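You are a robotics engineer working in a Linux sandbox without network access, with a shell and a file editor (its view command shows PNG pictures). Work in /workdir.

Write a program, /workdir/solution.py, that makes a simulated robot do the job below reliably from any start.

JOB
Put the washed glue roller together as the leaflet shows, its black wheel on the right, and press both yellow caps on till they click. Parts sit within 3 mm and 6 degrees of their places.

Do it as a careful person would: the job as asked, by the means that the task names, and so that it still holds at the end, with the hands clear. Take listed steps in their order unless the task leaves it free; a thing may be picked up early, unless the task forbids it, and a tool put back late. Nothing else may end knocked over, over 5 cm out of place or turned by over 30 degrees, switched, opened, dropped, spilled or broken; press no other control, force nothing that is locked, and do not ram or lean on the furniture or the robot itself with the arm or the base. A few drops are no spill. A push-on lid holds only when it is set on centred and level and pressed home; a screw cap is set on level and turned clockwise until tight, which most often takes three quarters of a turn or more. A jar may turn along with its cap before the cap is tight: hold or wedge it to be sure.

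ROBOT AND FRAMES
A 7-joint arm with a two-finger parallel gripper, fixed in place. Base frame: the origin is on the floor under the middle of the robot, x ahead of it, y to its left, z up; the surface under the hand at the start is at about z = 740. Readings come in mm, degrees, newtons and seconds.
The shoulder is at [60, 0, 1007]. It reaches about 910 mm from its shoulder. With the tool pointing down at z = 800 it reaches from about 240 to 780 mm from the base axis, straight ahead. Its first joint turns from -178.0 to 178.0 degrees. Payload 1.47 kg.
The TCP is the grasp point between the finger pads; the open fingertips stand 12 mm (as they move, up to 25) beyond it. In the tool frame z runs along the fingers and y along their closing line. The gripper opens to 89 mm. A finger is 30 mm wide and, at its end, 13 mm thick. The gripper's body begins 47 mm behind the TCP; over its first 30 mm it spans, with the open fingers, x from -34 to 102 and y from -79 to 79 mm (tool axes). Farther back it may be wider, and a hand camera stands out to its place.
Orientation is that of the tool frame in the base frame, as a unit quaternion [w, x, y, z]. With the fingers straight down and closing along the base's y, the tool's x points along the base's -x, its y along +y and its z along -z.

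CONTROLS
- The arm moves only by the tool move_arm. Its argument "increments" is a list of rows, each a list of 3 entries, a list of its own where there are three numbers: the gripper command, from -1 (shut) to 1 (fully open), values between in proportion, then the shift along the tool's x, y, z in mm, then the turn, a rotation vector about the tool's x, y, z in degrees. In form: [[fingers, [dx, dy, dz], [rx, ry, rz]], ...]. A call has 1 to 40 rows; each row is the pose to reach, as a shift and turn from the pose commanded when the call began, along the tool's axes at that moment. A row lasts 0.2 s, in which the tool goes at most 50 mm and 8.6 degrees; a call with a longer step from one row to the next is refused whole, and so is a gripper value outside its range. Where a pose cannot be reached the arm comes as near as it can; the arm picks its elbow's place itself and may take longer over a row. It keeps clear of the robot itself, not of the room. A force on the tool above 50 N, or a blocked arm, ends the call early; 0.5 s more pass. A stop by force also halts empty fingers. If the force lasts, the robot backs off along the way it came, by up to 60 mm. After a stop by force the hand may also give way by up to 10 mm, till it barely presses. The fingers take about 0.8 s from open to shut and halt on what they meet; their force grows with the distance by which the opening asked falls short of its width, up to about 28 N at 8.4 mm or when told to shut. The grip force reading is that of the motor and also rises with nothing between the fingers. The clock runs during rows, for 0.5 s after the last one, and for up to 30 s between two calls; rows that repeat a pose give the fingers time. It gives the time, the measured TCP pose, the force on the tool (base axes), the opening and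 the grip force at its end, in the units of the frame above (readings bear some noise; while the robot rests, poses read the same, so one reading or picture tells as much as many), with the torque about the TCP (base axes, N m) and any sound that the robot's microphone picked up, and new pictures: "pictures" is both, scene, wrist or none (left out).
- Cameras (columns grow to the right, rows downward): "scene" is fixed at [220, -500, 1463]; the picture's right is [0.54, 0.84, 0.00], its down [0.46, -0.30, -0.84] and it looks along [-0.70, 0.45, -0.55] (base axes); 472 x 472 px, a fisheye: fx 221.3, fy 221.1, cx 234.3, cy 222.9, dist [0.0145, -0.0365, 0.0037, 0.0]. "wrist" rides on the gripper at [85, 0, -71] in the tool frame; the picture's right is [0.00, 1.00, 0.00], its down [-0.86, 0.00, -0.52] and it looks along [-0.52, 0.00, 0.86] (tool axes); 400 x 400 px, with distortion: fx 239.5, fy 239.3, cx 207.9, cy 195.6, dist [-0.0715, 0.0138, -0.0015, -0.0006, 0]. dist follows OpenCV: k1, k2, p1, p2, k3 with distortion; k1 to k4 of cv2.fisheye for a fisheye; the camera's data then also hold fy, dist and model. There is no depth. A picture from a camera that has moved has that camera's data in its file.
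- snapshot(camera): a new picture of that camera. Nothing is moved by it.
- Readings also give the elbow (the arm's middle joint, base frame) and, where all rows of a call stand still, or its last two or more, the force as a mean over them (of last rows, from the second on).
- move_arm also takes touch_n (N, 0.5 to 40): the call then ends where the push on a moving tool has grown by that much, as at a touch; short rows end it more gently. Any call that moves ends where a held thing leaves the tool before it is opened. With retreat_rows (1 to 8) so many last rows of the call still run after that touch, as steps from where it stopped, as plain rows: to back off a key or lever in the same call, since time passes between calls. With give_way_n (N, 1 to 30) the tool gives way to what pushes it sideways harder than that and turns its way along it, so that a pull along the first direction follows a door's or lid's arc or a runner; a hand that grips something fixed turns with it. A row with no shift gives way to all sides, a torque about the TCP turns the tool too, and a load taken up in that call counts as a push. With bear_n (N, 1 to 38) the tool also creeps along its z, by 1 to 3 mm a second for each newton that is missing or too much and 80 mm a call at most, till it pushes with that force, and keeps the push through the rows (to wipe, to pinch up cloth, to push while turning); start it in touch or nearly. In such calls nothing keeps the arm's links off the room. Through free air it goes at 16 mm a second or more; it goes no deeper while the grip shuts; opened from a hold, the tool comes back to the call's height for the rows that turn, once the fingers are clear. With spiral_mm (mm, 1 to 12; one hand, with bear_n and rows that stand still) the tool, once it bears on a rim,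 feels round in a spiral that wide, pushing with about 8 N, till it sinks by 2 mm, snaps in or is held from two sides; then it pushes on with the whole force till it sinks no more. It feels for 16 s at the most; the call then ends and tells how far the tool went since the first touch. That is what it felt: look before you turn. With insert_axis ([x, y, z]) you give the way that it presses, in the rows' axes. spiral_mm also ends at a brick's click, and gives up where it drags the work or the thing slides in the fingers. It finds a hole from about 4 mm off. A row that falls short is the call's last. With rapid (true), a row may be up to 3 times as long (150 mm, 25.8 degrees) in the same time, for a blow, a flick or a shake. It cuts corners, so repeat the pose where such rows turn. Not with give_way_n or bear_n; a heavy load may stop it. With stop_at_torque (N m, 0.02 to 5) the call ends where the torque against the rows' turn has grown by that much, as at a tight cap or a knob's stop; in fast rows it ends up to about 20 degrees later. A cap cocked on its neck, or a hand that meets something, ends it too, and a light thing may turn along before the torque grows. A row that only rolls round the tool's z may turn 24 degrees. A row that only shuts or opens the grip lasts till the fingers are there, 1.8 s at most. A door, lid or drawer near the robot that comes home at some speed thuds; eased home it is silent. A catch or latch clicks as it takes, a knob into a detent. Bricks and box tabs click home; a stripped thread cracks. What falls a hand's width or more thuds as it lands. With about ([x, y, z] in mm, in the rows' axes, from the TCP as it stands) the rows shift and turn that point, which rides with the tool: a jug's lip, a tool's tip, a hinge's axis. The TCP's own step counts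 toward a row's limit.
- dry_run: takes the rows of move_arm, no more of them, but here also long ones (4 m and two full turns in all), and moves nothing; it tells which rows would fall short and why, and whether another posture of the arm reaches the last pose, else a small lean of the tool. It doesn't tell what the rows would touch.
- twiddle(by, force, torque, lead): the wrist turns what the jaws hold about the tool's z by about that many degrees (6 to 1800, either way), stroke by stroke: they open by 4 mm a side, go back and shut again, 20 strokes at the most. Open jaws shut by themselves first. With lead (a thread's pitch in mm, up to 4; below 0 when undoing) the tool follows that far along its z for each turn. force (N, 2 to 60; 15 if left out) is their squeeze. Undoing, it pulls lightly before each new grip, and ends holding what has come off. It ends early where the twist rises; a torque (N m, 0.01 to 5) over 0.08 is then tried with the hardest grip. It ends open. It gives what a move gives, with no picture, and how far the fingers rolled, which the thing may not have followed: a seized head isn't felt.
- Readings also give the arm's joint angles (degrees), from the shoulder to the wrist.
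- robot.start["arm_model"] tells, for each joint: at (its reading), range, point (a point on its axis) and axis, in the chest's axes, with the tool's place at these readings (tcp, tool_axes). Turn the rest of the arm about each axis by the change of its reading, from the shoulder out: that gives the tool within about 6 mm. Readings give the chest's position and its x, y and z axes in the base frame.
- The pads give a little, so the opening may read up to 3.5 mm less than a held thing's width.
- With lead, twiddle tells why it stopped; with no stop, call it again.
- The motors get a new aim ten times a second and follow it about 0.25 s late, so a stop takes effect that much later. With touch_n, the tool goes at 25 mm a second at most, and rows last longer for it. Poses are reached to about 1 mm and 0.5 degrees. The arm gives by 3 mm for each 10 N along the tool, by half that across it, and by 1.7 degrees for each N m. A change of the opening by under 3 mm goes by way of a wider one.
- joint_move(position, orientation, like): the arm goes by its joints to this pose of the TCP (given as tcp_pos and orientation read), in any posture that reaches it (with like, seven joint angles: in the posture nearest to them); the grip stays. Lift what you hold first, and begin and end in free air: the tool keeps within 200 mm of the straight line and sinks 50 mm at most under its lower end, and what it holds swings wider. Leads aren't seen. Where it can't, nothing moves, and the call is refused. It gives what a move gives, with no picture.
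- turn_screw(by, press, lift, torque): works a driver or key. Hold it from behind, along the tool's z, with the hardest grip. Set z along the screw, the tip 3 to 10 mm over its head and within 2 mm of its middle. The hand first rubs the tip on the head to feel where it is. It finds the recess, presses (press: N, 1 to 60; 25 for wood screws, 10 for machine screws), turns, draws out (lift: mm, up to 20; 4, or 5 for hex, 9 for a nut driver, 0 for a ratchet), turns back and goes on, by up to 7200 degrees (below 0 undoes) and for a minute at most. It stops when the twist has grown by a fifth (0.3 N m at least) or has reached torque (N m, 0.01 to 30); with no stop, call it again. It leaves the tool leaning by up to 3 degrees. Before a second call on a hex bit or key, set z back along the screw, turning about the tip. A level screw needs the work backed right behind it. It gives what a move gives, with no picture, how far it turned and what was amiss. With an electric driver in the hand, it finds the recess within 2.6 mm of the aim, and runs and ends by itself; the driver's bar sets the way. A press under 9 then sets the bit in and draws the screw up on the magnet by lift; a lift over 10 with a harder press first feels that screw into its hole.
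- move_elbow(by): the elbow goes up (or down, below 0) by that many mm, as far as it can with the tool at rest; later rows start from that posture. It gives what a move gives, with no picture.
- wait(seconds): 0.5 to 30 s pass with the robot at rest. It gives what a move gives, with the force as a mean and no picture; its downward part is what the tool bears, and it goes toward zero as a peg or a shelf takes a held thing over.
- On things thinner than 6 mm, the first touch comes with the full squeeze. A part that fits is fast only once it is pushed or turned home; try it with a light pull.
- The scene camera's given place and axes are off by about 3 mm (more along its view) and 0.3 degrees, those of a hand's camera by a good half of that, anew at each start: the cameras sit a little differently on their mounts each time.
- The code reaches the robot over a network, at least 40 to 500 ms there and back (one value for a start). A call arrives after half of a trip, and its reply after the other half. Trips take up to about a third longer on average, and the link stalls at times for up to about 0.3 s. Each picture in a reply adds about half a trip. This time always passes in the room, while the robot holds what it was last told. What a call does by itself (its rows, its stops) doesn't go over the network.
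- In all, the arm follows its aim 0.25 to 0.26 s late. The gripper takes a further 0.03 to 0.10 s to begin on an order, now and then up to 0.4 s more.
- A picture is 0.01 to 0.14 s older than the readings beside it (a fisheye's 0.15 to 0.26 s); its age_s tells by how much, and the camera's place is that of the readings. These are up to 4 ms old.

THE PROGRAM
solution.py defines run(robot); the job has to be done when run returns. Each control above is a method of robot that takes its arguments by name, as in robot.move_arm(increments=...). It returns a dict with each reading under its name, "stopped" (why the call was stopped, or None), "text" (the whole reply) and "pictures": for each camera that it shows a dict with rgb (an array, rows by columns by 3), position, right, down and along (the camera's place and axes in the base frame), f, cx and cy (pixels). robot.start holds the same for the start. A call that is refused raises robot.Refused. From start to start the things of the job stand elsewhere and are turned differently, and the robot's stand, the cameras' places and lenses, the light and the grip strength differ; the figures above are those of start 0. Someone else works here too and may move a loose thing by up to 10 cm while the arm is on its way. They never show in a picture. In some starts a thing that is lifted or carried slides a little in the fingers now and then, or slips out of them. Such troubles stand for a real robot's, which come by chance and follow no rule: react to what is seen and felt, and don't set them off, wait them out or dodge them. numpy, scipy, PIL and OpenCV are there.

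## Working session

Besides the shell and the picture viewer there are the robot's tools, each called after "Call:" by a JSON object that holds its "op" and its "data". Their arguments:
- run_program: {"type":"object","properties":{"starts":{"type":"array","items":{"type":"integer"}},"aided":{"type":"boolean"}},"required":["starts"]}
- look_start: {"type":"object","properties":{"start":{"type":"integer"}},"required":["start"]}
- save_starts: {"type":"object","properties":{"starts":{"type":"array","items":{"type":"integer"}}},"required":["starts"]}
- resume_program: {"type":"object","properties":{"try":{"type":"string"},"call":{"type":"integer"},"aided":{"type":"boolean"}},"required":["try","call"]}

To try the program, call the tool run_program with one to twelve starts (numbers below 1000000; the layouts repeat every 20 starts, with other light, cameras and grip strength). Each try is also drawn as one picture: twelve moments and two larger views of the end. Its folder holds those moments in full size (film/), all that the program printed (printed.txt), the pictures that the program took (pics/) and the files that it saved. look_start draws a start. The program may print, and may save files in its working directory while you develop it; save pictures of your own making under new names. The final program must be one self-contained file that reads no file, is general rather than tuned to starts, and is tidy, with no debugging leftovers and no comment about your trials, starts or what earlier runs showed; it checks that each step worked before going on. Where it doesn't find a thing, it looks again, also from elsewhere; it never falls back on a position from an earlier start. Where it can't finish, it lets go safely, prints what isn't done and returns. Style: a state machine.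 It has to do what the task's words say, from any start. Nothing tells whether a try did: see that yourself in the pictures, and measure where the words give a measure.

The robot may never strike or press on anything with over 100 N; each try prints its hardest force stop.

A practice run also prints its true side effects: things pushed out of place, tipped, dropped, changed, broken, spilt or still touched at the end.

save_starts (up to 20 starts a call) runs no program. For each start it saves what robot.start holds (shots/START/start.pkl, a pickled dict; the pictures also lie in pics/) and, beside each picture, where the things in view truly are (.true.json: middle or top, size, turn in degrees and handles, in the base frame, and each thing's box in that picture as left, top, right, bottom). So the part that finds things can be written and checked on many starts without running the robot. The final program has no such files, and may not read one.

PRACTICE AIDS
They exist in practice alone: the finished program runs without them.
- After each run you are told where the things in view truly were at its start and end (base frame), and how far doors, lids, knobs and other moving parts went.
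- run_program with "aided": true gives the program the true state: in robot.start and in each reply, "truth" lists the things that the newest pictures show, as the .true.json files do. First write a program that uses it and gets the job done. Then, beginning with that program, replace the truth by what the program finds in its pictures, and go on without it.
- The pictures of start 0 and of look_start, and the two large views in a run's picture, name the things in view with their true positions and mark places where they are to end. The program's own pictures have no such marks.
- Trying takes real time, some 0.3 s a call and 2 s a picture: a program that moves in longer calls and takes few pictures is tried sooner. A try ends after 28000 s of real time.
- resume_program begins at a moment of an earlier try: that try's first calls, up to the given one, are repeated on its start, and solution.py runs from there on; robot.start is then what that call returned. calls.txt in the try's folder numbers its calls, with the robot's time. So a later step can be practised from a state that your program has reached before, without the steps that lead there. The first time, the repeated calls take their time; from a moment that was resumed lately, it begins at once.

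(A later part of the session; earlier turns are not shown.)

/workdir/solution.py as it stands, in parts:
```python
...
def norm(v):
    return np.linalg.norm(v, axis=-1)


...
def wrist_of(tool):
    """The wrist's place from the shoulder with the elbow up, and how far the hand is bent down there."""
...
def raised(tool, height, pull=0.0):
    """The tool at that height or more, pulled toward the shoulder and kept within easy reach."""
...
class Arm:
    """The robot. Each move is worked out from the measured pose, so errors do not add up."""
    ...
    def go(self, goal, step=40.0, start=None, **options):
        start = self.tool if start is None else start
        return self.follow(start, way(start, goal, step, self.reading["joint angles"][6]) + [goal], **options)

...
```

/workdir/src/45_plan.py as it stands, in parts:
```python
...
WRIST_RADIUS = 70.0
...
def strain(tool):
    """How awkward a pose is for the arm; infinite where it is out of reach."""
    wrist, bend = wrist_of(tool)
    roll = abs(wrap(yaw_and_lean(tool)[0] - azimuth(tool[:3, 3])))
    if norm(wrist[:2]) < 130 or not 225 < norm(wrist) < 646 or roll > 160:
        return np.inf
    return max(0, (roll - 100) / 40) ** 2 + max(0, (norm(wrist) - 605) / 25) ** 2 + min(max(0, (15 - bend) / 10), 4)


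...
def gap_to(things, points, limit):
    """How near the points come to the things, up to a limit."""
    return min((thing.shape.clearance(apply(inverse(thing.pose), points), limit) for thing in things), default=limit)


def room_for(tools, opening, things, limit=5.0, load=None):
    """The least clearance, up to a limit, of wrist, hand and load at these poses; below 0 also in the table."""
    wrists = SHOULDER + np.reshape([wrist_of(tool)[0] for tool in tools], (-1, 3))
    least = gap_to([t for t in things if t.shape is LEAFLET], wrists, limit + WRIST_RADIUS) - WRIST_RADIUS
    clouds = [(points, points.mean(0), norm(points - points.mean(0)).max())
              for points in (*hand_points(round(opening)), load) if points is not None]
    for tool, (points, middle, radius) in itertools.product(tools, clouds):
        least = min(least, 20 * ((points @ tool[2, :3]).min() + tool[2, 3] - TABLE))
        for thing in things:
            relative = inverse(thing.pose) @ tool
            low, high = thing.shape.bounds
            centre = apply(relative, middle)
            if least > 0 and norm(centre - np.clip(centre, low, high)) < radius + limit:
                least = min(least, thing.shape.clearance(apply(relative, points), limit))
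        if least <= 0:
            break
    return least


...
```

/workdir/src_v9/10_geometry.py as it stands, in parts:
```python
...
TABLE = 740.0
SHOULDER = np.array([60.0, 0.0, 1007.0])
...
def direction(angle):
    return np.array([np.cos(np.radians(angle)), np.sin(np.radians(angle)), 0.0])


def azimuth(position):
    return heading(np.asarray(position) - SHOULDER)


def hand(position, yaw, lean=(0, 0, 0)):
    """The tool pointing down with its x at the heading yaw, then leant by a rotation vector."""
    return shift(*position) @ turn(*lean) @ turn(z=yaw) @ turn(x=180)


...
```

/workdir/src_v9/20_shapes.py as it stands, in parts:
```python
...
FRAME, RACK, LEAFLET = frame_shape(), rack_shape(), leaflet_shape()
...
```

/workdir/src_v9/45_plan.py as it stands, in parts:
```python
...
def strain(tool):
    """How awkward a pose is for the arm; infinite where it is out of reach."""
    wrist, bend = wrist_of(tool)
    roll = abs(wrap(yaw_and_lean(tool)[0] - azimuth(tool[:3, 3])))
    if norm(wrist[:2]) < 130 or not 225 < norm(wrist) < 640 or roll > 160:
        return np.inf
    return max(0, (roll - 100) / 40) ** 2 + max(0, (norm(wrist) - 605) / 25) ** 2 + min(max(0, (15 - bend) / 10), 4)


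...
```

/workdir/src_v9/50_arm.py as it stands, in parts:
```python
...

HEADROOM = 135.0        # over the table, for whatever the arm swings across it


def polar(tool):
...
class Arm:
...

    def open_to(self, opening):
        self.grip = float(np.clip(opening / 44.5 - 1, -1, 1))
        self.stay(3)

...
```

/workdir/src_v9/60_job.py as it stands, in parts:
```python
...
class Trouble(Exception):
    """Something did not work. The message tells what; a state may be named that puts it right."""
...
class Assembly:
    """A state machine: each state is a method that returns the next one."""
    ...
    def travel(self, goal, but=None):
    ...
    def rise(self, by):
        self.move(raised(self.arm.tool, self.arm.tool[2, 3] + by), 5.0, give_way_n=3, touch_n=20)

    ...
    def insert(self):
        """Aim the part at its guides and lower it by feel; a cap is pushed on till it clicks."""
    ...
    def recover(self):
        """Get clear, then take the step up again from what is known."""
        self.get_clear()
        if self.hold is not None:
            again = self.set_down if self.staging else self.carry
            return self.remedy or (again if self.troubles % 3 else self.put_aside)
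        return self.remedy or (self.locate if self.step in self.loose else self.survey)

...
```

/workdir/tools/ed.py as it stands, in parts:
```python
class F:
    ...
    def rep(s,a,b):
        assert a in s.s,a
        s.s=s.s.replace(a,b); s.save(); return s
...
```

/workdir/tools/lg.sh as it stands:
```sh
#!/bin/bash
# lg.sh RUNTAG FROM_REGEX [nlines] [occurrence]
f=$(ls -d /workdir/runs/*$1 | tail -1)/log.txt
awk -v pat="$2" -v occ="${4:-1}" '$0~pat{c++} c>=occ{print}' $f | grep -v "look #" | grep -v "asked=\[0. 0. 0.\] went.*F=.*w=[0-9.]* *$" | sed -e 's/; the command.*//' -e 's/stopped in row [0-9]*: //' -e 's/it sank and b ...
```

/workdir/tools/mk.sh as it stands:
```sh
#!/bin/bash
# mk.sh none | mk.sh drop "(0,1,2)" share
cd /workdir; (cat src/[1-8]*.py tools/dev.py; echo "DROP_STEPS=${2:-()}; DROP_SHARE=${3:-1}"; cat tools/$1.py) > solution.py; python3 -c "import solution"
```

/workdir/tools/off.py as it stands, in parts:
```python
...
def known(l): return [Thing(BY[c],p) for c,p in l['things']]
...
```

```bash
cd /workdir && for r in 1106 1126 1111; do echo "## $r"; tools/lg.sh 061_start$r "PUSH OUT" 400 | grep -E "PUSH|!!|plan w|stopped|TOUCH|inspect|reach|fit red|force" | cut -c1-140 | head -$([ $r = 1106 ] && echo 24 || echo 19); done
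```

```text
## 1106
 PUSH OUT 859 [34. 25. 0.]
 mv t=93.5 {bear_n: 4} asked=[33.9 24.7 0.] went=[33.2 22.9 -11.4] F=[-1.4, -2.4, 3.6] w=0.3 out of reach
 inspect #12 [788.7 460.5 751.6] up=[-0.99 -0.07 0.1] sup=0.00 cr=0.00 cl=0.02 x=0.00 TRUE ([790.0, 387.0, 750.0], 0)
 inspect #14 [790.5 387.4 749.9] up=[-0. -0. 1.] sup=0.97 cr=0.80 cl=0.62 x=0.97 TRUE ([790.0, 387.0, 750.0], 0)
 PUSH OUT 866 [31. 19. 0.]
 mv t=152.5 {touch_n: 2} asked=[0. 0. -14.] went=[0.7 -0.4 -3.8] F=[-0.6, -0.6, 1.5] w=0.2 TOUCH
 inspect #16 [819.9 404. 752.5] up=[-0.12 -0.12 0.98] sup=0.77 cr=0.60 cl=0.57 x=0.71 TRUE ([819.0, 405.0, 750.0], 0)
 PUSH OUT 897 [16. 10. 0.]
 mv t=195.6 {touch_n: 2} asked=[0. 0. -14.] went=[0.9 1.8 -9.] F=[0.0, -0.5, 1.4] w=0.1 TOUCH
 mv t=201.7 {give_way_n: 3, touch_n: 20} asked=[-7. -3.8 106.1] went=[-2.7 -0.6 66.2] F=[0.7, 0.1, -0.4] w=0.1 out of reach
 inspect #18 [822.4 407. 751.8] up=[-0.04 -0.12 0.99] sup=0.99 cr=0.91 cl=0.73 x=0.94 TRUE ([821.0, 407.0, 750.0], 0)
 PUSH OUT 901 [15. 10. 0.]
 mv t=232.4 {touch_n: 2} asked=[0. 0. -14.] went=[0.7 -0.2 -7.] F=[0.9, 1.4, 0.4] w=0.0 TOUCH
 inspect #20 [836.1 415.9 751.8] up=[-0.04 -0.12 0.99] sup=0.89 cr=0.78 cl=0.64 x=0.81 TRUE ([836.0, 416.0, 750.0], 0)
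 PUSH OUT 917 [4. 3. 0.]
 mv t=266.3 {touch_n: 2} asked=[0. 0. -14.] went=[0.2 1.6 -10.3] F=[-0.5, -0.3, 0.7] w=0.0 TOUCH
 inspect #22 [840.1 418.3 751.8] up=[-0.04 -0.12 0.99] sup=0.85 cr=0.76 cl=0.60 x=0.78 TRUE ([840.0, 418.0, 750.0], 0)
 mv t=297.0 {touch_n: 2} asked=[0. 0. -14.] went=[0.3 0.2 -10.3] F=[-0.1, -0.2, 0.9] w=0.0 TOUCH
!! Trouble(it had to be drawn into the open)
 inspect #24 [789.8 397.7 750.8] up=[-0.03 -0.05 1.] sup=0.99 cr=0.88 cl=0.72 x=0.95 TRUE ([789.0, 398.0, 750.0], 0)
 plan w=20+20 lean=30/27 drop=0 cost=6.7 staging=False at=[786. 395. 776.] goalup=[0. 0. 1.]
 mv t=330.8 {touch_n: 5} asked=[11.6 6.4 -20.2] went=[8.7 2.8 -15.7] F=[-0.1, -0.4, 0.1] w=40.1 out of reach
!! Trouble(a pose is out of reach)
 mv t=335.3 {give_way_n: 3, touch_n: 20} asked=[-21.1 -11.4 109.7] went=[-16.7 -9.4 87.2] F=[0.0, 0.2, 0.3] w=40.1 out of reach
## 1126
 PUSH OUT 859 [36. 27. 0.]
 mv t=86.3 {touch_n: 2} asked=[0. 0. -14.] went=[-0.3 -3. -10.5] F=[-0.7, -0.7, 0.8] w=0.1 TOUCH
 inspect #12 [789.7 459.5 750.3] up=[0.05 0. 1.] sup=0.77 cr=0.66 cl=0.53 x=0.73 TRUE ([790.0, 459.0, 750.0], 0)
 PUSH OUT 900 [11. 8. 0.]
 mv t=130.6 {touch_n: 2} asked=[0. 0. -14.] went=[1.1 -2.4 -9.5] F=[0.4, -0.2, 0.1] w=0.0 TOUCH
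 inspect #14 [801.3 467.3 750.7] up=[-0.04 -0.04 1.] sup=0.97 cr=0.89 cl=0.68 x=0.84 TRUE ([799.0, 467.0, 750.0], 0)
 PUSH OUT 913 [14. 10. 0.]
 inspect #16 [801.4 467.2 750.7] up=[-0.05 -0.03 1.] sup=0.96 cr=0.86 cl=0.70 x=0.81 TRUE ([799.0, 467.0, 750.0], 0)
 PUSH OUT 913 [12. 9. 0.]
 inspect #18 [800.3 467.1 750.3] up=[-0.03 -0.02 1.] sup=0.93 cr=0.87 cl=0.68 x=0.79 TRUE ([799.0, 467.0, 750.0], 0)
 PUSH OUT 912 [13. 9. 0.]
 inspect #20 [800. 466.3 750.3] up=[-0.03 -0.02 1.] sup=0.88 cr=0.76 cl=0.61 x=0.77 TRUE ([799.0, 467.0, 750.0], 0)
 plan w=20+20 lean=53/52 drop=0 cost=19.8 staging=False at=[793. 461. 773.] goalup=[0. 0. 1.]
 fit red [24] moved=[0.8 -0.4 0.1 0. -0. 0.] sup=0.95/260 cr=0.87 cl=0.55 x=0.92
 fit red [25] moved=[0.2 -0.2 0.6 0. -0. -0.] sup=0.97/252 cr=0.89 cl=0.56 x=0.92
 fit red [26] moved=[0.9 -0.2 0.9 0. -0. 0.1] sup=0.95/249 cr=0.88 cl=0.57 x=0.93
 fit red [27, 28] moved=[0.3 -0.2 -0. -0. -0. 0.] sup=0.92/1177 cr=0.90 cl=0.53 x=0.84
## 1111
 PUSH OUT 846 [19. 54. 0.]
 mv t=69.5 {touch_n: 2} asked=[0. 0. -14.] went=[0.2 -1.3 -4.9] F=[0.2, -0.1, 0.5] w=0.0 TOUCH
 inspect #12 [403.5 789.9 749.9] up=[0. 0. 1.] sup=1.00 cr=0.91 cl=0.74 x=0.95 TRUE ([404.0, 790.0, 750.0], 0)
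 PUSH OUT 899 [9. 25. 0.]
 mv t=106.0 {touch_n: 2} asked=[0. 0. -14.] went=[-2.6 0.8 -5.8] F=[-0.9, 0.0, 1.1] w=0.2 TOUCH
 inspect #14 [412.5 813.4 749.9] up=[0.01 0.01 1.] sup=1.00 cr=0.93 cl=0.73 x=0.96 TRUE ([412.0, 813.0, 750.0], 0)
 PUSH OUT 923 [2. 7. 0.]
 mv t=133.6 {touch_n: 2} asked=[0. 0. -14.] went=[0.1 2.4 -10.] F=[-0.8, 0.0, 0.9] w=0.0 TOUCH
 inspect #16 [413. 819.2 750.] up=[0.01 0.01 1.] sup=1.00 cr=0.94 cl=0.71 x=0.96 TRUE ([413.0, 819.0, 750.0], 0)
!! Trouble(it had to be drawn into the open)
 inspect #18 [393.1 782.9 770.2] up=[1. 0.03 0.03] sup=0.09 cr=0.00 cl=0.04 x=0.09 TRUE ([413.0, 819.0, 750.0], 0)
 inspect #20 [413.6 818.6 749.9] up=[0. 0. 1.] sup=0.97 cr=0.93 cl=0.69 x=0.97 TRUE ([413.0, 819.0, 750.0], 0)
 mv t=205.4 {touch_n: 2} asked=[0. 0. -14.] went=[1.5 0.7 -9.2] F=[0.1, -0.2, 0.2] w=0.0 TOUCH
!! Trouble(it had to be drawn into the open)
 inspect #22 [396.9 788.7 751.6] up=[-0.99 -0.15 -0.01] sup=0.32 cr=0.04 cl=0.11 x=0.08 TRUE ([405.0, 806.0, 750.0], 90)
 inspect #24 [404.8 806.2 749.8] up=[1. -0. -0.] sup=0.93 cr=0.88 cl=0.69 x=0.97 TRUE ([405.0, 806.0, 750.0], 90)
 plan w=28+20 lean=53/37 drop=15 cost=24.6 staging=True at=[398. 795. 773.] goalup=[0. 0. 1.]
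 inspect #29 [275.7 511.2 749.8] up=[0. -0. 1.] sup=0.91 cr=0.79 cl=0.57 x=0.93 TRUE ([276.0, 511.0, 750.0], 0)
 plan w=20+20 lean=0/0 drop=0 cost=0.0 staging=False at=[276. 511. 771.] goalup=[-0. -0. 1.]
```

```bash
cd /workdir && tools/lg.sh 061_start1106 "plan w=20.20 lean=30/27" 22 | cut -c1-150; grep -n "out of reach" runs/061_start1106/log.txt | wc -l; echo "## 1126"; tools/lg.sh 061_start1126 "PUSH OUT 913" 7| cut -c1-150; echo "## 1111"; tools/lg.sh 061_start1111 "inspect #29" 30 | cut -c1-130 | grep -vE "hand #"; sed -n 1,60p tools/dev.py | grep -n "reach" 
```

```text
 plan w=20+20 lean=30/27 drop=0 cost=6.7 staging=False at=[786. 395. 776.] goalup=[0. 0. 1.]
== pick [right cap] t=319.7 cpu=71 mem=289
 fit yellow [25] moved=[-0.5 -0.1 0. 0. 0. -0.4] sup=1.00/59 cr=0.77 cl=0.74 x=0.87
 fit yellow [25] moved=[-0. 0. 0.2 -0.4 -0.1 -0.1] sup=1.00/61 cr=0.77 cl=0.74 x=0.88
 mv t=328.5 {touch_n: 5} asked=[15.8 17.1 -40.3] went=[14.7 19.1 -39.1] F=[0.4, 0.2, 0.7] w=40.1 
 fit yellow [26] moved=[1. 0.1 -0. -0. -0. 0.5] sup=0.86/66 cr=0.52 cl=0.50 x=0.61
 fit yellow [26] moved=[-0.6 -0.5 -1.2 4.3 -0.8 -0.2] sup=0.97/67 cr=0.69 cl=0.61 x=0.82
 mv t=330.8 {touch_n: 5} asked=[11.6 6.4 -20.2] went=[8.7 2.8 -15.7] F=[-0.1, -0.4, 0.1] w=40.1 out of reach
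!! Trouble(a pose is out of reach)
== recover [right cap] t=330.8 cpu=71 mem=289
 mv t=335.3 {give_way_n: 3, touch_n: 20} asked=[-21.1 -11.4 109.7] went=[-16.7 -9.4 87.2] F=[0.0, 0.2, 0.3] w=40.1 out of reach
!! Trouble(a pose is out of reach)
== recover [right cap] t=335.3 cpu=71 mem=289
 mv t=336.5 {give_way_n: 3, touch_n: 20} asked=[-7. -3.8 22.5] went=[-0.3 0.7 8.5] F=[0.3, -0.4, 0.3] w=40.1 out of reach
!! Trouble(a pose is out of reach)
== recover [right cap] t=336.5 cpu=71 mem=289
 mv t=337.4 {give_way_n: 3, touch_n: 20} asked=[-7. -3.8 14.] went=[1.2 0.7 1.4] F=[-0.2, 0.1, -0.1] w=40.1 out of reach
!! Trouble(a pose is out of reach)
== recover [right cap] t=337.4 cpu=71 mem=289
 mv t=338.4 {give_way_n: 3, touch_n: 20} asked=[-7. -3.8 12.6] went=[-1.9 -0.9 2.9] F=[0.6, 0.2, 0.1] w=40.1 out of reach
!! Trouble(a pose is out of reach)
== recover [right cap] t=338.4 cpu=71 mem=289
23
## 1126
 PUSH OUT 913 [14. 10. 0.]
 mv t=160.2 {} asked=[-0.4 -0.1 -90.1] went=[0.7 0.6 -83.9] F=[0.1, -0.4, 0.6] w=0.0 the arm was blocked (forearm on something outside)
== recover [right cap] t=160.2 cpu=43 mem=283
 mv t=163.9 {give_way_n: 3, touch_n: 20} asked=[0. 0. 68.8] went=[-0.5 1.3 65.4] F=[0.1, 0.1, -0.2] w=0.0 
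== locate [right cap] t=163.9 cpu=43 mem=283
 inspect #16 [801.4 467.2 750.7] up=[-0.05 -0.03 1.] sup=0.96 cr=0.86 cl=0.70 x=0.81 TRUE ([799.0, 467.0, 750.0], 0)
== review [right cap] t=176.3 cpu=43 mem=285
## 1111
 inspect #29 [275.7 511.2 749.8] up=[0. -0. 1.] sup=0.91 cr=0.79 cl=0.57 x=0.93 TRUE ([276.0, 511.0, 750.0], 0)
 misfit 0.9 mm 1.6 deg [-0.3 -0.8 0.]
== review [right cap] t=275.6 cpu=36 mem=320
 fit yellow [28, 29] moved=[0.7 0.4 -0.1 0. -0. 2.2] sup=0.94/218 cr=0.84 cl=0.60 x=0.95
 fit grey [29, 28] moved=[0.3 0.2 0.1 0. -0. -0.2] sup=0.99/422 cr=0.94 cl=0.55 x=0.97
== choose_grasp [right cap] t=275.6 cpu=36 mem=320
 misfit 165.0 mm 80.6 deg [-128.6 28.7 -99.4]
 plan w=20+20 lean=0/0 drop=0 cost=0.0 staging=False at=[276. 511. 771.] goalup=[-0. -0. 1.]
== pick [right cap] t=275.6 cpu=36 mem=320
 fit yellow [30] moved=[0.2 -0.1 -0.1 -0. 0. -0.4] sup=0.90/102 cr=0.79 cl=0.62 x=0.88
 fit yellow [30] moved=[-0.1 -0.1 -0.5 -0.5 0.3 0.2] sup=0.88/103 cr=0.77 cl=0.63 x=0.88
 mv t=287.7 {touch_n: 5} asked=[0.6 -0.8 -47.9] went=[-1.6 -0.6 -47.8] F=[1.2, -0.5, -1.0] w=40.0 
 fit yellow [31] moved=[0.1 -0.3 -0. 0. 0. 0.1] sup=0.91/102 cr=0.73 cl=0.56 x=0.88
 fit yellow [31] moved=[-0.7 -0.5 -0.9 1.1 0.2 0.3] sup=0.98/102 cr=0.79 cl=0.58 x=0.88
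 mv t=289.7 {touch_n: 5} asked=[2. 0.4 -22.7] went=[0.7 -0.6 -22.8] F=[0.3, 0.0, -0.3] w=40.0 
 mv t=294.1 {give_way_n: 3, touch_n: 20} asked=[0. 0. 45.] went=[0.5 0.8 44.5] F=[0.2, 0.5, 0.1] w=19.7 lift=-55.7 
== carry [right cap] t=294.1 cpu=37 mem=320
== insert [right cap] t=300.4 cpu=37 mem=320
 fit red [33] moved=[1.9 -6.1 0.2 -0. 0. -1.7] sup=0.89/410 cr=0.85 cl=0.55 x=0.83
 mv t=302.2 {touch_n: 8} asked=[2.2 -7. -15.4] went=[3.3 -5.2 -13.3] F=[1.5, 1.0, -0.2] w=19.7 lift=13.4 
 fit red [34] moved=[0.7 -6.1 0.3 -0. -0. -1.8] sup=0.88/366 cr=0.83 cl=0.57 x=0.83
 mv t=303.6 {touch_n: 8} asked=[-0.6 -2.1 -1.5] went=[0.9 -2.9 -2.1] F=[-0.8, -0.3, 0.1] w=19.7 lift=11.6 
 fit red [35] moved=[1.4 -6.4 -0. -0. -0. -1.8] sup=0.90/377 cr=0.85 cl=0.56 x=0.84
 mv t=305.0 {touch_n: 8} asked=[-0.5 0.8 -0.4] went=[-1.5 0.2 -0.7] F=[-0.2, -0.1, -0.6] w=19.7 lift=10.8 
 fit red [36] moved=[1.6 -6.5 -0.1 -0. -0. -1.7] sup=0.91/363 cr=0.86 cl=0.57 x=0.85
```

```bash
cd /workdir && tail -14 runs/061_start1106/calls.txt | tr '\n' ';'; (cat src/[1-8]*.py; cat <<'E'

def run(robot):
    np.set_printoptions(precision=1,suppress=True)
    arm=Arm(robot); r=robot.start
    print(r['joint angles'], r['elbow'], r['tcp_pos'], 'model wrist', wrist_of(arm.tool), norm(wrist_of(arm.tool)[0]))
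    print(r['text'][:420])
    arm.grip=-0.1
    print(arm.go(raised(arm.tool,900,0),5.0), arm.reading['joint angles'], arm.reading['tcp_pos'])
    print(arm.go(raised(arm.tool,950,80),20.0), arm.reading['joint angles'], arm.reading['tcp_pos'])
E
) > solution.py
```

```text
143 325.3 s snapshot;144 328.5 s move_arm;145 328.8 s snapshot;146 330.8 s move_arm;147 335.3 s move_arm;148 336.5 s move_arm;149 337.4 s move_arm;150 338.4 s move_arm;151 339.3 s move_arm;152 340.2 s move_arm;153 341.1 s move_arm;154 342.2 s move_arm;155 343.1 s move_arm;156 344.1 s move_arm;
```

Call:
{"op": "resume_program", "data": {"try": "061_start1106", "call": 150, "aided": true}}

```text
start 1106: the program ran to its end; ended at 342 s after 2 calls; force stops 0; side effects: none; picture: runs/062_start1106/film.png
truly, at the start (base frame, mm): roller frame middle [522.0, 122.0, 793.0], turned -2.0 degrees; glue trough middle [471.0, 378.0, 754.0], turned -77.0 degrees; glue wiper middle [606.0, -87.0, 774.0], turned -92.0 degrees; brass roller middle [494.0, -99.0, 778.0], turned -90.0 degrees; rubber roller middle [574.0, -90.0, 774.0], turned -90.0 degrees; feed shelf middle [604.0, 416.0, 745.0], turned -102.0 degrees; bearing cap middle [755.0, 434.0, 750.0], turned -49.0 degrees; bearing cap middle [571.0, 254.0, 750.0], turned 128.0 degrees; letter w block middle [484.0, -409.0, 757.0], turned -88.0 degrees; letter o block middle [548.0, -409.0, 757.0], turned -90.0 degrees
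truly, at the end (base frame, mm): roller frame middle [522.0, 122.0, 793.0], turned -2.0 degrees; glue trough middle [471.0, 378.0, 754.0], turned -77.0 degrees; glue wiper middle [606.0, -87.0, 774.0], turned -92.0 degrees; brass roller middle [494.0, -99.0, 778.0], turned -90.0 degrees; rubber roller middle [574.0, -90.0, 774.0], turned -90.0 degrees; feed shelf middle [604.0, 416.0, 745.0], turned -102.0 degrees; bearing cap middle [772.0, 391.0, 750.0], turned -44.0 degrees; bearing cap middle [571.0, 254.0, 750.0], turned 128.0 degrees; roller leaflet middle [858.0, 89.0, 873.0], turned -83.0 degrees
[39.8, 51.4, -22.5, 60.2, 32.1, 47.7, -33.7] [268.9, 149.4, 1153.0] [743.1, 374.5, 920.7] model wrist (array([536.6, 278.1, 103.6]), np.float64(43.9735731295525)) 613.2563655801862
t: 338.4
tcp_pos: [743.1, 374.5, 920.7]
orientation: [-0.077, 0.897, 0.379, 0.215]
wrist_force: [0.1, 0.4, -0.3]
wrist_torque: [0.03, -0.02, -0.01]
gripper_width: 40.2
grasp_force: 0.1
joint angles: [39.8, 51.4, -22.5, 60.2, 32.1, 47.7, -33.7]
elbow: [268.9, 149.4, 1153.0]
joints allow a turn about the tool's z of: [220.0, -160.0]
chest position: [-0.7, 0.7, 1006.2]
chest axes: [[1.0, 0.0, 0.0], [0.0, 1.0, 0.0], [0.0
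None [39.7, 51.4, -22.5, 60.2, 32.1, 47.8, -33.7] [743.1, 374.5, 920.5]
None [46.7, 31.2, -24.3, 89.0, 30.2, 39.4, -37.3] [674.2, 334.8, 950.7]
```

```bash
cd /workdir && export OMP_NUM_THREADS=1 OPENBLAS_NUM_THREADS=1 && grep -n "asked=" tools/dev.py | cut -c1-260; grep -n "wrist_of\|WRIST_RADIUS" src/*.py tools/mc_lib.py tools/dev.py | cut -c1-150; grep -n "def clearance" -A14 src/20_shapes.py; cat tools/mc5.py | head -30
```

```text
23:        say(f"   mv t={r['t']} {({k:v for k,v in o.items() if k!='insert_axis'})} asked={(poses[-1]-start)[:3,3].round(1)} went={(self.tool-t0)[:3,3].round(1)} F={r['wrist_force']} w={r['gripper_width']}"+(f" lift={JOB.lift():.1f}" if JOB and JOB.hold is no
src/45_plan.py:6:WRIST_RADIUS = 70.0
src/45_plan.py:20:def wrist_of(tool):
src/45_plan.py:38:    wrist, bend = wrist_of(tool)
src/45_plan.py:60:    wrists = SHOULDER + np.reshape([wrist_of(tool)[0] for tool in tools], (-1, 3))
src/45_plan.py:61:    least = gap_to([t for t in things if t.shape is LEAFLET], wrists, limit + WRIST_RADIUS) - WRIST_RADIUS
src/50_arm.py:35:        span = norm(wrist_of(from_polar(p))[0])
107:    def clearance(self, points, limit):
108-        """How near the nearest of the points comes to the solid (below 0 inside), up to a limit."""
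109-        def outside(excess):
110-            return (norm(np.maximum(excess, 0)) + np.minimum(excess.max(-1), 0)).min()
111-
112-        points = points[((points > self.bounds[0] - limit) & (points < self.bounds[1] + limit)).all(1)]
113-        if not len(points):
114-            return limit
115-        near = ((points.max(0) > self.low - limit) & (points.min(0) < self.high + limit)).all(1)
116-        gaps = [outside(np.maximum(low - points, points - high)) for low, high in zip(self.low[near], self.high[near])]
117-        for centre, axis, low, high, radius in self.rods:
118-            radial = norm((points - centre) * (1 - np.eye(3)[axis])) - radius
119-            gaps.append(outside(np.c_[radial, np.maximum(low - points[:, axis], points[:, axis] - high)]))
120-        return min(gaps + [limit])
121-
exec(open('/workdir/tools/mc_lib.py').read())
if len(sys.argv)>1: WIPER.grips=eval(sys.argv[1])
def leaning(rack,rub,tilt,yaw,dx,side=1):
    best=None
    for d in np.arange(70,5,-0.5):
        at=rack.pose@turn(z=0 if side>0 else 180)@shift(dx,d,8.8)@turn(z=yaw)@turn(x=tilt)@shift(z=26)
        if RUBBER.clearance(apply(inverse(rub.pose)@at,SK),1.)<0.1: return at
SK=WIPER.skin(2.0)
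for k in (1,2,7):
  fr,src,oth=scene(k,1); rack=[t for t in oth if t.shape is RACK][0]; rub=[t for t in oth if t.shape is RUBBER][0]
  goals=[(g,0) for g in likenesses(WIPER,fr.pose@shift(*STEPS[1].seat))]
  for yaw,dx in ((0,0),(8,10)):
    out=[]
    for tilt in (15,22,28,34,40,46,52,58,64):
        at=leaning(rack,rub,tilt,yaw,dx)
        if at is None: out.append('   -   '); continue
        p=plan_move(Thing(WIPER,at),goals,oth,STEPS[1].drops,[])
        out.append('NONE   ' if p is NO_PLAN else f'{p.width:.0f}/{lean_of(p.tool):.0f}/{p.cost:.0f}')
        if p is NO_PLAN and graspable(Thing(WIPER,at),oth,False): out[-1]='staged '
    print(k,yaw,out,flush=True)
```

```bash
cd /workdir && export OMP_NUM_THREADS=1 OPENBLAS_NUM_THREADS=1 && ls runs/061_start1126/film runs/061_start1106/film | tr '\n' ' '; python3 - <<'E'
import cv2,glob,numpy as np
a=[cv2.imread(f) for f in sorted(glob.glob('runs/061_start1126/film/*'))[5:9]]
b=[cv2.imread(f) for f in sorted(glob.glob('runs/061_start1106/film/*'))[8:12]]
print(a[0].shape)
cv2.imwrite('out/post.png',np.vstack([np.hstack([cv2.resize(i,None,fx=.7,fy=.7) for i in r]) for r in (a,b)]))
E
```

```text
runs/061_start1106/film: 00_0s.png 01_21s.png 02_41s.png 03_79s.png 04_100s.png 05_122s.png 06_151s.png 07_185s.png 08_223s.png 09_272s.png 10_307s.png 11_344s.png  runs/061_start1126/film: 00_0s.png 01_21s.png 02_39s.png 03_77s.png 04_90s.png 05_119s.png 06_137s.png 07_164s.png 08_183s.png 09_224s.png 10_249s.png 11_280s.png (400, 640, 3)
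```

View /workdir/out/post.png

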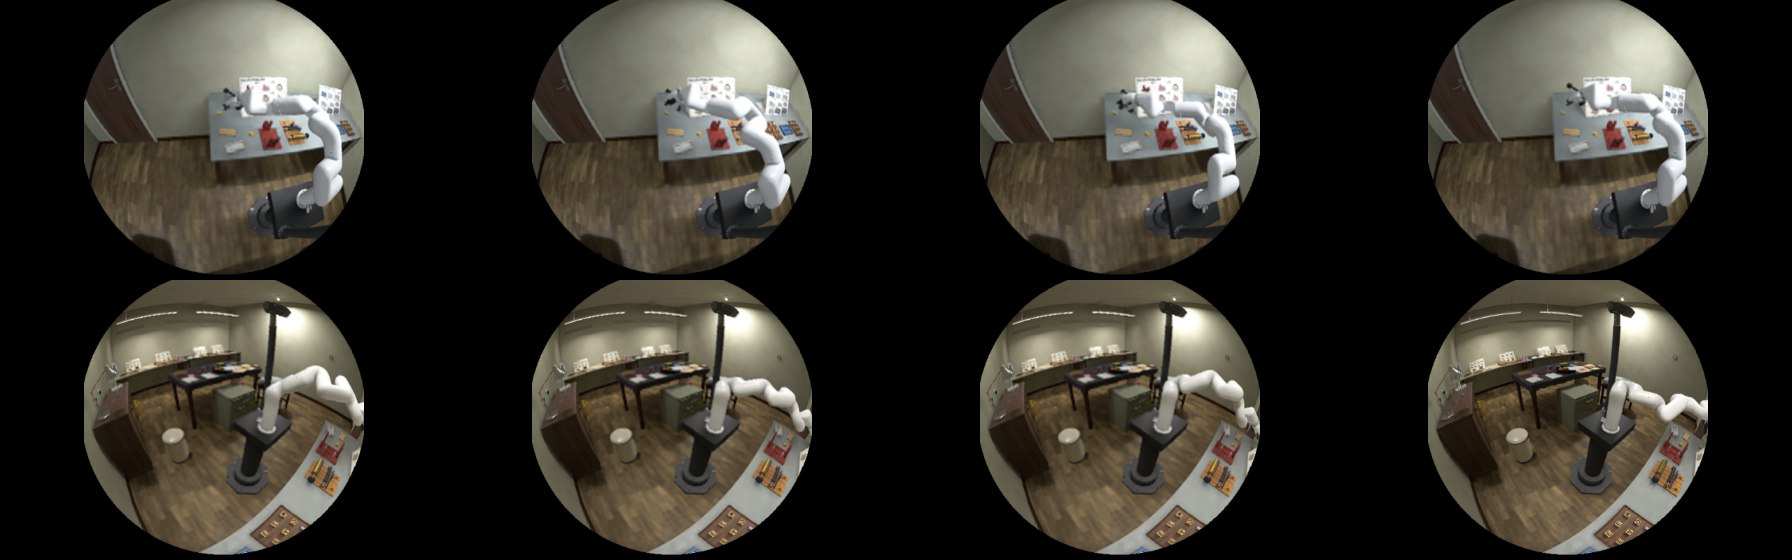

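```bash
cd /workdir && export OMP_NUM_THREADS=1 OPENBLAS_NUM_THREADS=1 && cat > /tmp/e.py <<'E'
import sys; sys.path.insert(0,'tools')
from ed import F
f=F('src/45_plan.py')
f.rep("not 225 < norm(wrist) < 646","not 225 < norm(wrist) < 640")
f.rep("max(0, (norm(wrist) - 605) / 25) ** 2","max(0, (norm(wrist) - 605) / 16) ** 2")
f.rep("WRIST_RADIUS = 70.0","FOREARM_RADIUS = 70.0")
f.rep('''    """The least clearance, up to a limit, of wrist, hand and load at these poses; below 0 also in the table."""
    wrists = SHOULDER + np.reshape([wrist_of(tool)[0] for tool in tools], (-1, 3))
    least = gap_to([t for t in things if t.shape is LEAFLET], wrists, limit + WRIST_RADIUS) - WRIST_RADIUS
''','''    """The least clearance, up to a limit, of forearm, hand and load at these poses; below 0 also in the table."""
    forearms = SHOULDER + np.reshape([np.outer((1, 0.88, 0.76), wrist_of(tool)[0]) for tool in tools], (-1, 3))
    tall = [thing for thing in things if thing.shape in (LEAFLET, FRAME)]
    least = gap_to(tall, forearms, limit + FOREARM_RADIUS) - FOREARM_RADIUS
''')
f=F('src/50_arm.py')
f.rep('''    def open_to(self''','''    def unlock_elbow(self):
        """Once stretched straight or beyond, the elbow is bent again by a move of the joints, clear of the table."""
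        if self.reading["joint angles"][3] < STRAIGHT_ELBOW:
            self.go(raised(self.tool, TABLE + HEADROOM + 40), 5.0, touch_n=20)
            goal = raised(self.tool, TABLE + HEADROOM + 80, 80)
            x, y, z, w = Rotation.from_matrix(goal[:3, :3]).as_quat().tolist()
            posture = [azimuth(goal[:3, 3]), 40, 0, 90, 0, 30, self.reading["joint angles"][6]]
            self.reading = self.robot.joint_move(position=goal[:3, 3].tolist(), orientation=[w, x, y, z], like=posture)

    def open_to(self''')
f.rep('''HEADROOM = 135.0        # over the table, for whatever the arm swings across it
''','''HEADROOM = 135.0        # over the table, for whatever the arm swings across it
STRAIGHT_ELBOW = 25.0   # the fourth joint's reading at full stretch
''')
f=F('src/60_job.py')
f.rep('''        """Get clear, then take the step up again from what is known."""
''','''        """Get clear, then take the step up again from what is known."""
        self.arm.unlock_elbow()
''')
f=F('tools/dev.py')
f.rep('''w={r['gripper_width']}"+''','''w={r['gripper_width']} j={np.round(r['joint angles']).astype(int) if r['joint angles'][3]<50 else ''}"+''')
E
python3 /tmp/e.py; sed -n 15,25p tools/dev.py | cut -c1-120 | grep -n "if " ; grep -n "def azimuth" -A4 src/10_geometry.py
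cat tools/skip.py > tools/lock.py; cat >> tools/lock.py <<'E'

# ---- practice only: overstretch the arm on purpose
_cg=Assembly.choose_grasp
N=[0]
def _g(self):
    if N[0]<3:
        az=azimuth(self.frame.position)+25; lean=(30,45,20)[N[0]]; N[0]+=1
        mk=lambda r,z: hand(np.r_[SHOULDER[:2],z]+r*direction(az),az+(0,40,-30)[N[0]-1],-lean*direction(az+90))
        r=next(r for r in range(600,950,2) if norm(wrist_of(mk(r,800))[0])>630)
        self.travel(mk(r,860)); self.arm.go(mk(r,800),10.)
        for extra in (10,20,35):
            s=self.arm.go(mk(r+extra,800),3.,touch_n=5); print(lean,round(norm(wrist_of(self.arm.tool)[0])),s,self.arm.reading['joint angles'])
        self.rise(100); print(' rose',self.arm.reading['joint angles'])
        raise Trouble('test')
    return self.withdraw
_g.__name__='choose_grasp'
Assembly.choose_grasp=_g
_u=Arm.unlock_elbow
def _uu(self):
    a=self.reading['joint angles']; _u(self); print('  unlock',a[3],'->',self.reading['joint angles'],self.reading['tcp_pos'],self.reading['stopped'])
Arm.unlock_elbow=_uu
E
tools/mk.sh lock "(4,)" 1
```

```text
2:        things=[(t.shape.colour,t.pose) for t in JOB.things()] if JOB and JOB.frame else []))
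8:    if o or s or len(poses)==3 and np.allclose(start,poses[-1]) or 'heard' in r:
9:        say(f"   mv t={r['t']} {({k:v for k,v in o.items() if k!='insert_axis'})} asked={(poses[-1]-start)[:3,3].round(1
77:def azimuth(position):
78-    return heading(np.asarray(position) - SHOULDER)
79-
80-
81-def hand(position, yaw, lean=(0, 0, 0)):
```

Call:
{"op": "run_program", "data": {"starts": [1106,1112], "aided": true}}

```text
start 1106: the program ran to its end; ended at 146 s after 79 calls; force stops 0; side effects: none; picture: runs/063_start1106/film.png
truly, at the start (base frame, mm): roller frame middle [522.0, 122.0, 793.0], turned -2.0 degrees; glue trough middle [471.0, 378.0, 754.0], turned -77.0 degrees; glue wiper middle [606.0, -87.0, 774.0], turned -92.0 degrees; brass roller middle [494.0, -99.0, 778.0], turned -90.0 degrees; rubber roller middle [574.0, -90.0, 774.0], turned -90.0 degrees; feed shelf middle [604.0, 416.0, 745.0], turned -102.0 degrees; bearing cap middle [755.0, 434.0, 750.0], turned -49.0 degrees; bearing cap middle [571.0, 254.0, 750.0], turned 128.0 degrees; letter w block middle [484.0, -409.0, 757.0], turned -88.0 degrees; letter o block middle [548.0, -409.0, 757.0], turned -90.0 degrees
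truly, at the end (base frame, mm): roller frame middle [522.0, 122.0, 793.0], turned -2.0 degrees; glue trough middle [471.0, 378.0, 754.0], turned -77.0 degrees; glue wiper middle [606.0, -87.0, 774.0], turned -92.0 degrees; brass roller middle [494.0, -99.0, 778.0], turned -90.0 degrees; rubber roller middle [574.0, -90.0, 774.0], turned -90.0 degrees; feed shelf middle [604.0, 416.0, 745.0], turned -102.0 degrees; bearing cap middle [755.0, 434.0, 750.0], turned -49.0 degrees; bearing cap middle [571.0, 254.0, 750.0], turned 128.0 degrees; roller leaflet middle [858.0, 89.0, 873.0], turned -83.0 degrees
30 641 None [33.4, 74.4, 21.4, 40.2, -28.1, 38.2, 10.4]
30 651 out of reach [37.2, 83.7, 22.1, 22.4, -25.8, 45.8, 5.9]
30 650 out of reach [37.6, 82.1, 17.2, 25.0, -20.5, 44.3, 5.1]
 rose [32.6, 59.1, 18.3, 51.6, -21.3, 41.7, 8.9]
right cap: test
  unlock 51.6 -> [32.6, 59.1, 18.3, 51.6, -21.3, 41.7, 8.9] [669.7, 538.2, 899.6] None
45 641 None [34.4, 80.1, 17.3, 37.9, -28.5, 19.0, -28.0]
45 648 out of reach [37.2, 87.7, 18.3, 23.3, -25.0, 25.4, -32.6]
45 648 out of reach [37.7, 88.8, 17.8, 21.2, -23.7, 26.2, -33.5]
right cap: a pose is out of reach
  unlock -3.8 -> [31.7, 39.5, 11.0, 84.3, -19.6, 12.4, -26.6] [646.6, 513.7, 954.9] None
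20 641 None [42.5, 70.2, -3.0, 40.9, 3.6, 48.8, 28.8]
20 649 None [42.0, 79.9, -3.3, 23.1, 3.9, 57.0, 28.7]
20 647 out of reach [42.0, 79.9, -3.3, 23.1, 3.9, 57.0, 28.7]
 rose [43.3, 53.7, -3.7, 54.5, 4.0, 51.8, 27.9]
right cap: test
  unlock 54.5 -> [43.3, 53.7, -3.7, 54.5, 4.0, 51.8, 27.9] [639.3, 512.0, 900.8] None
Not done: right cap

start 1112: the program ran to its end; ended at 175 s after 79 calls; force stops 0; side effects: none; picture: runs/063_start1112/film.png
truly, at the start (base frame, mm): roller frame middle [437.0, 76.0, 793.0], turned -34.0 degrees; glue trough middle [332.0, 374.0, 754.0], turned -48.0 degrees; glue wiper middle [498.0, -140.0, 774.0], turned -90.0 degrees; brass roller middle [344.0, -149.0, 778.0], turned -90.0 degrees; rubber roller middle [424.0, -140.0, 774.0], turned -90.0 degrees; feed shelf middle [480.0, 369.0, 745.0], turned 75.0 degrees; bearing cap middle [688.0, 289.0, 750.0], turned 104.0 degrees; bearing cap middle [502.0, 241.0, 750.0], turned 176.0 degrees; roller leaflet middle [679.0, -39.0, 873.0], turned -85.0 degrees
truly, at the end (base frame, mm): roller frame middle [437.0, 76.0, 793.0], turned -34.0 degrees; glue trough middle [332.0, 374.0, 754.0], turned -48.0 degrees; glue wiper middle [498.0, -140.0, 774.0], turned -90.0 degrees; brass roller middle [344.0, -149.0, 778.0], turned -90.0 degrees; rubber roller middle [424.0, -140.0, 774.0], turned -90.0 degrees; feed shelf middle [480.0, 369.0, 745.0], turned 75.0 degrees; bearing cap middle [688.0, 289.0, 750.0], turned 104.0 degrees; bearing cap middle [502.0, 241.0, 750.0], turned 176.0 degrees; roller leaflet middle [679.0, -39.0, 873.0], turned -85.0 degrees
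30 642 None [43.0, 74.5, -13.9, 38.7, 17.4, 38.1, -5.8]
30 650 None [41.1, 81.6, -13.7, 25.5, 16.4, 43.2, -3.9]
30 649 out of reach [41.1, 81.6, -13.7, 25.5, 16.4, 43.2, -3.9]
 rose [44.9, 58.5, -14.2, 52.1, 16.6, 40.5, -6.9]
right cap: test
  unlock 52.1 -> [44.9, 58.5, -14.2, 52.1, 16.6, 40.5, -6.9] [703.2, 501.2, 900.5] None
45 639 None [40.2, 77.6, -5.6, 41.1, 9.2, 16.4, -44.2]
45 649 out of reach [38.9, 89.4, -5.9, 19.5, 7.9, 26.2, -42.3]
45 649 out of reach [38.9, 89.4, -5.9, 19.6, 7.9, 26.2, -42.3]
right cap: a pose is out of reach
  unlock -3.5 -> [31.0, 39.1, 7.7, 85.0, -13.6, 11.3, -30.7] [676.3, 477.9, 954.5] None
20 641 None [38.5, 70.0, -1.7, 41.5, 2.0, 48.6, 28.9]
20 648 None [38.3, 77.8, -1.7, 26.7, 1.6, 55.1, 29.8]
20 648 out of reach [38.3, 77.8, -1.7, 26.7, 1.6, 55.1, 29.8]
 rose [38.8, 53.3, -1.8, 54.9, 1.5, 51.5, 29.5]
right cap: test
  unlock 54.9 -> [38.8, 53.3, -1.8, 54.9, 1.5, 51.5, 29.5] [669.6, 473.1, 901.9] None
Not done: right cap
```

```bash
cd /workdir && export OMP_NUM_THREADS=1 OPENBLAS_NUM_THREADS=1 && timeout 400 python3 tools/mc5.py 2>&1 | tr -d "'"; tools/mk.sh drop "(2,0,2,3,4,5,6)" 0.35
```

```text
1 0 [32/12/6, 32/12/6, 32/12/8, 32/6/13, 32/24/10, 32/24/10, 32/24/11, 32/24/12, 32/30/16]
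1 8 [32/12/6, 32/12/7, 32/18/8, 32/6/16, staged , 32/24/11, 32/24/11, 32/24/12, 32/30/15]
2 0 [32/12/6, 32/12/6, 32/18/8, 32/6/13, 32/24/9, 32/24/9, 32/24/10, 32/24/12, 32/24/13]
2 8 [32/12/6, 32/12/7, 32/18/8, 32/12/15, 32/18/21, 32/24/10, 32/24/10, 32/30/11, 32/30/13]
7 0 [32/12/6, 32/12/6, 32/12/8, 32/45/19, 32/18/10, 32/24/10, 32/24/12, 32/30/14, 32/37/18]
7 8 [32/12/6, 32/12/7, 32/18/8, 32/53/21, 32/18/30, 32/24/11, 32/30/11, 32/30/12, 32/37/18]
```

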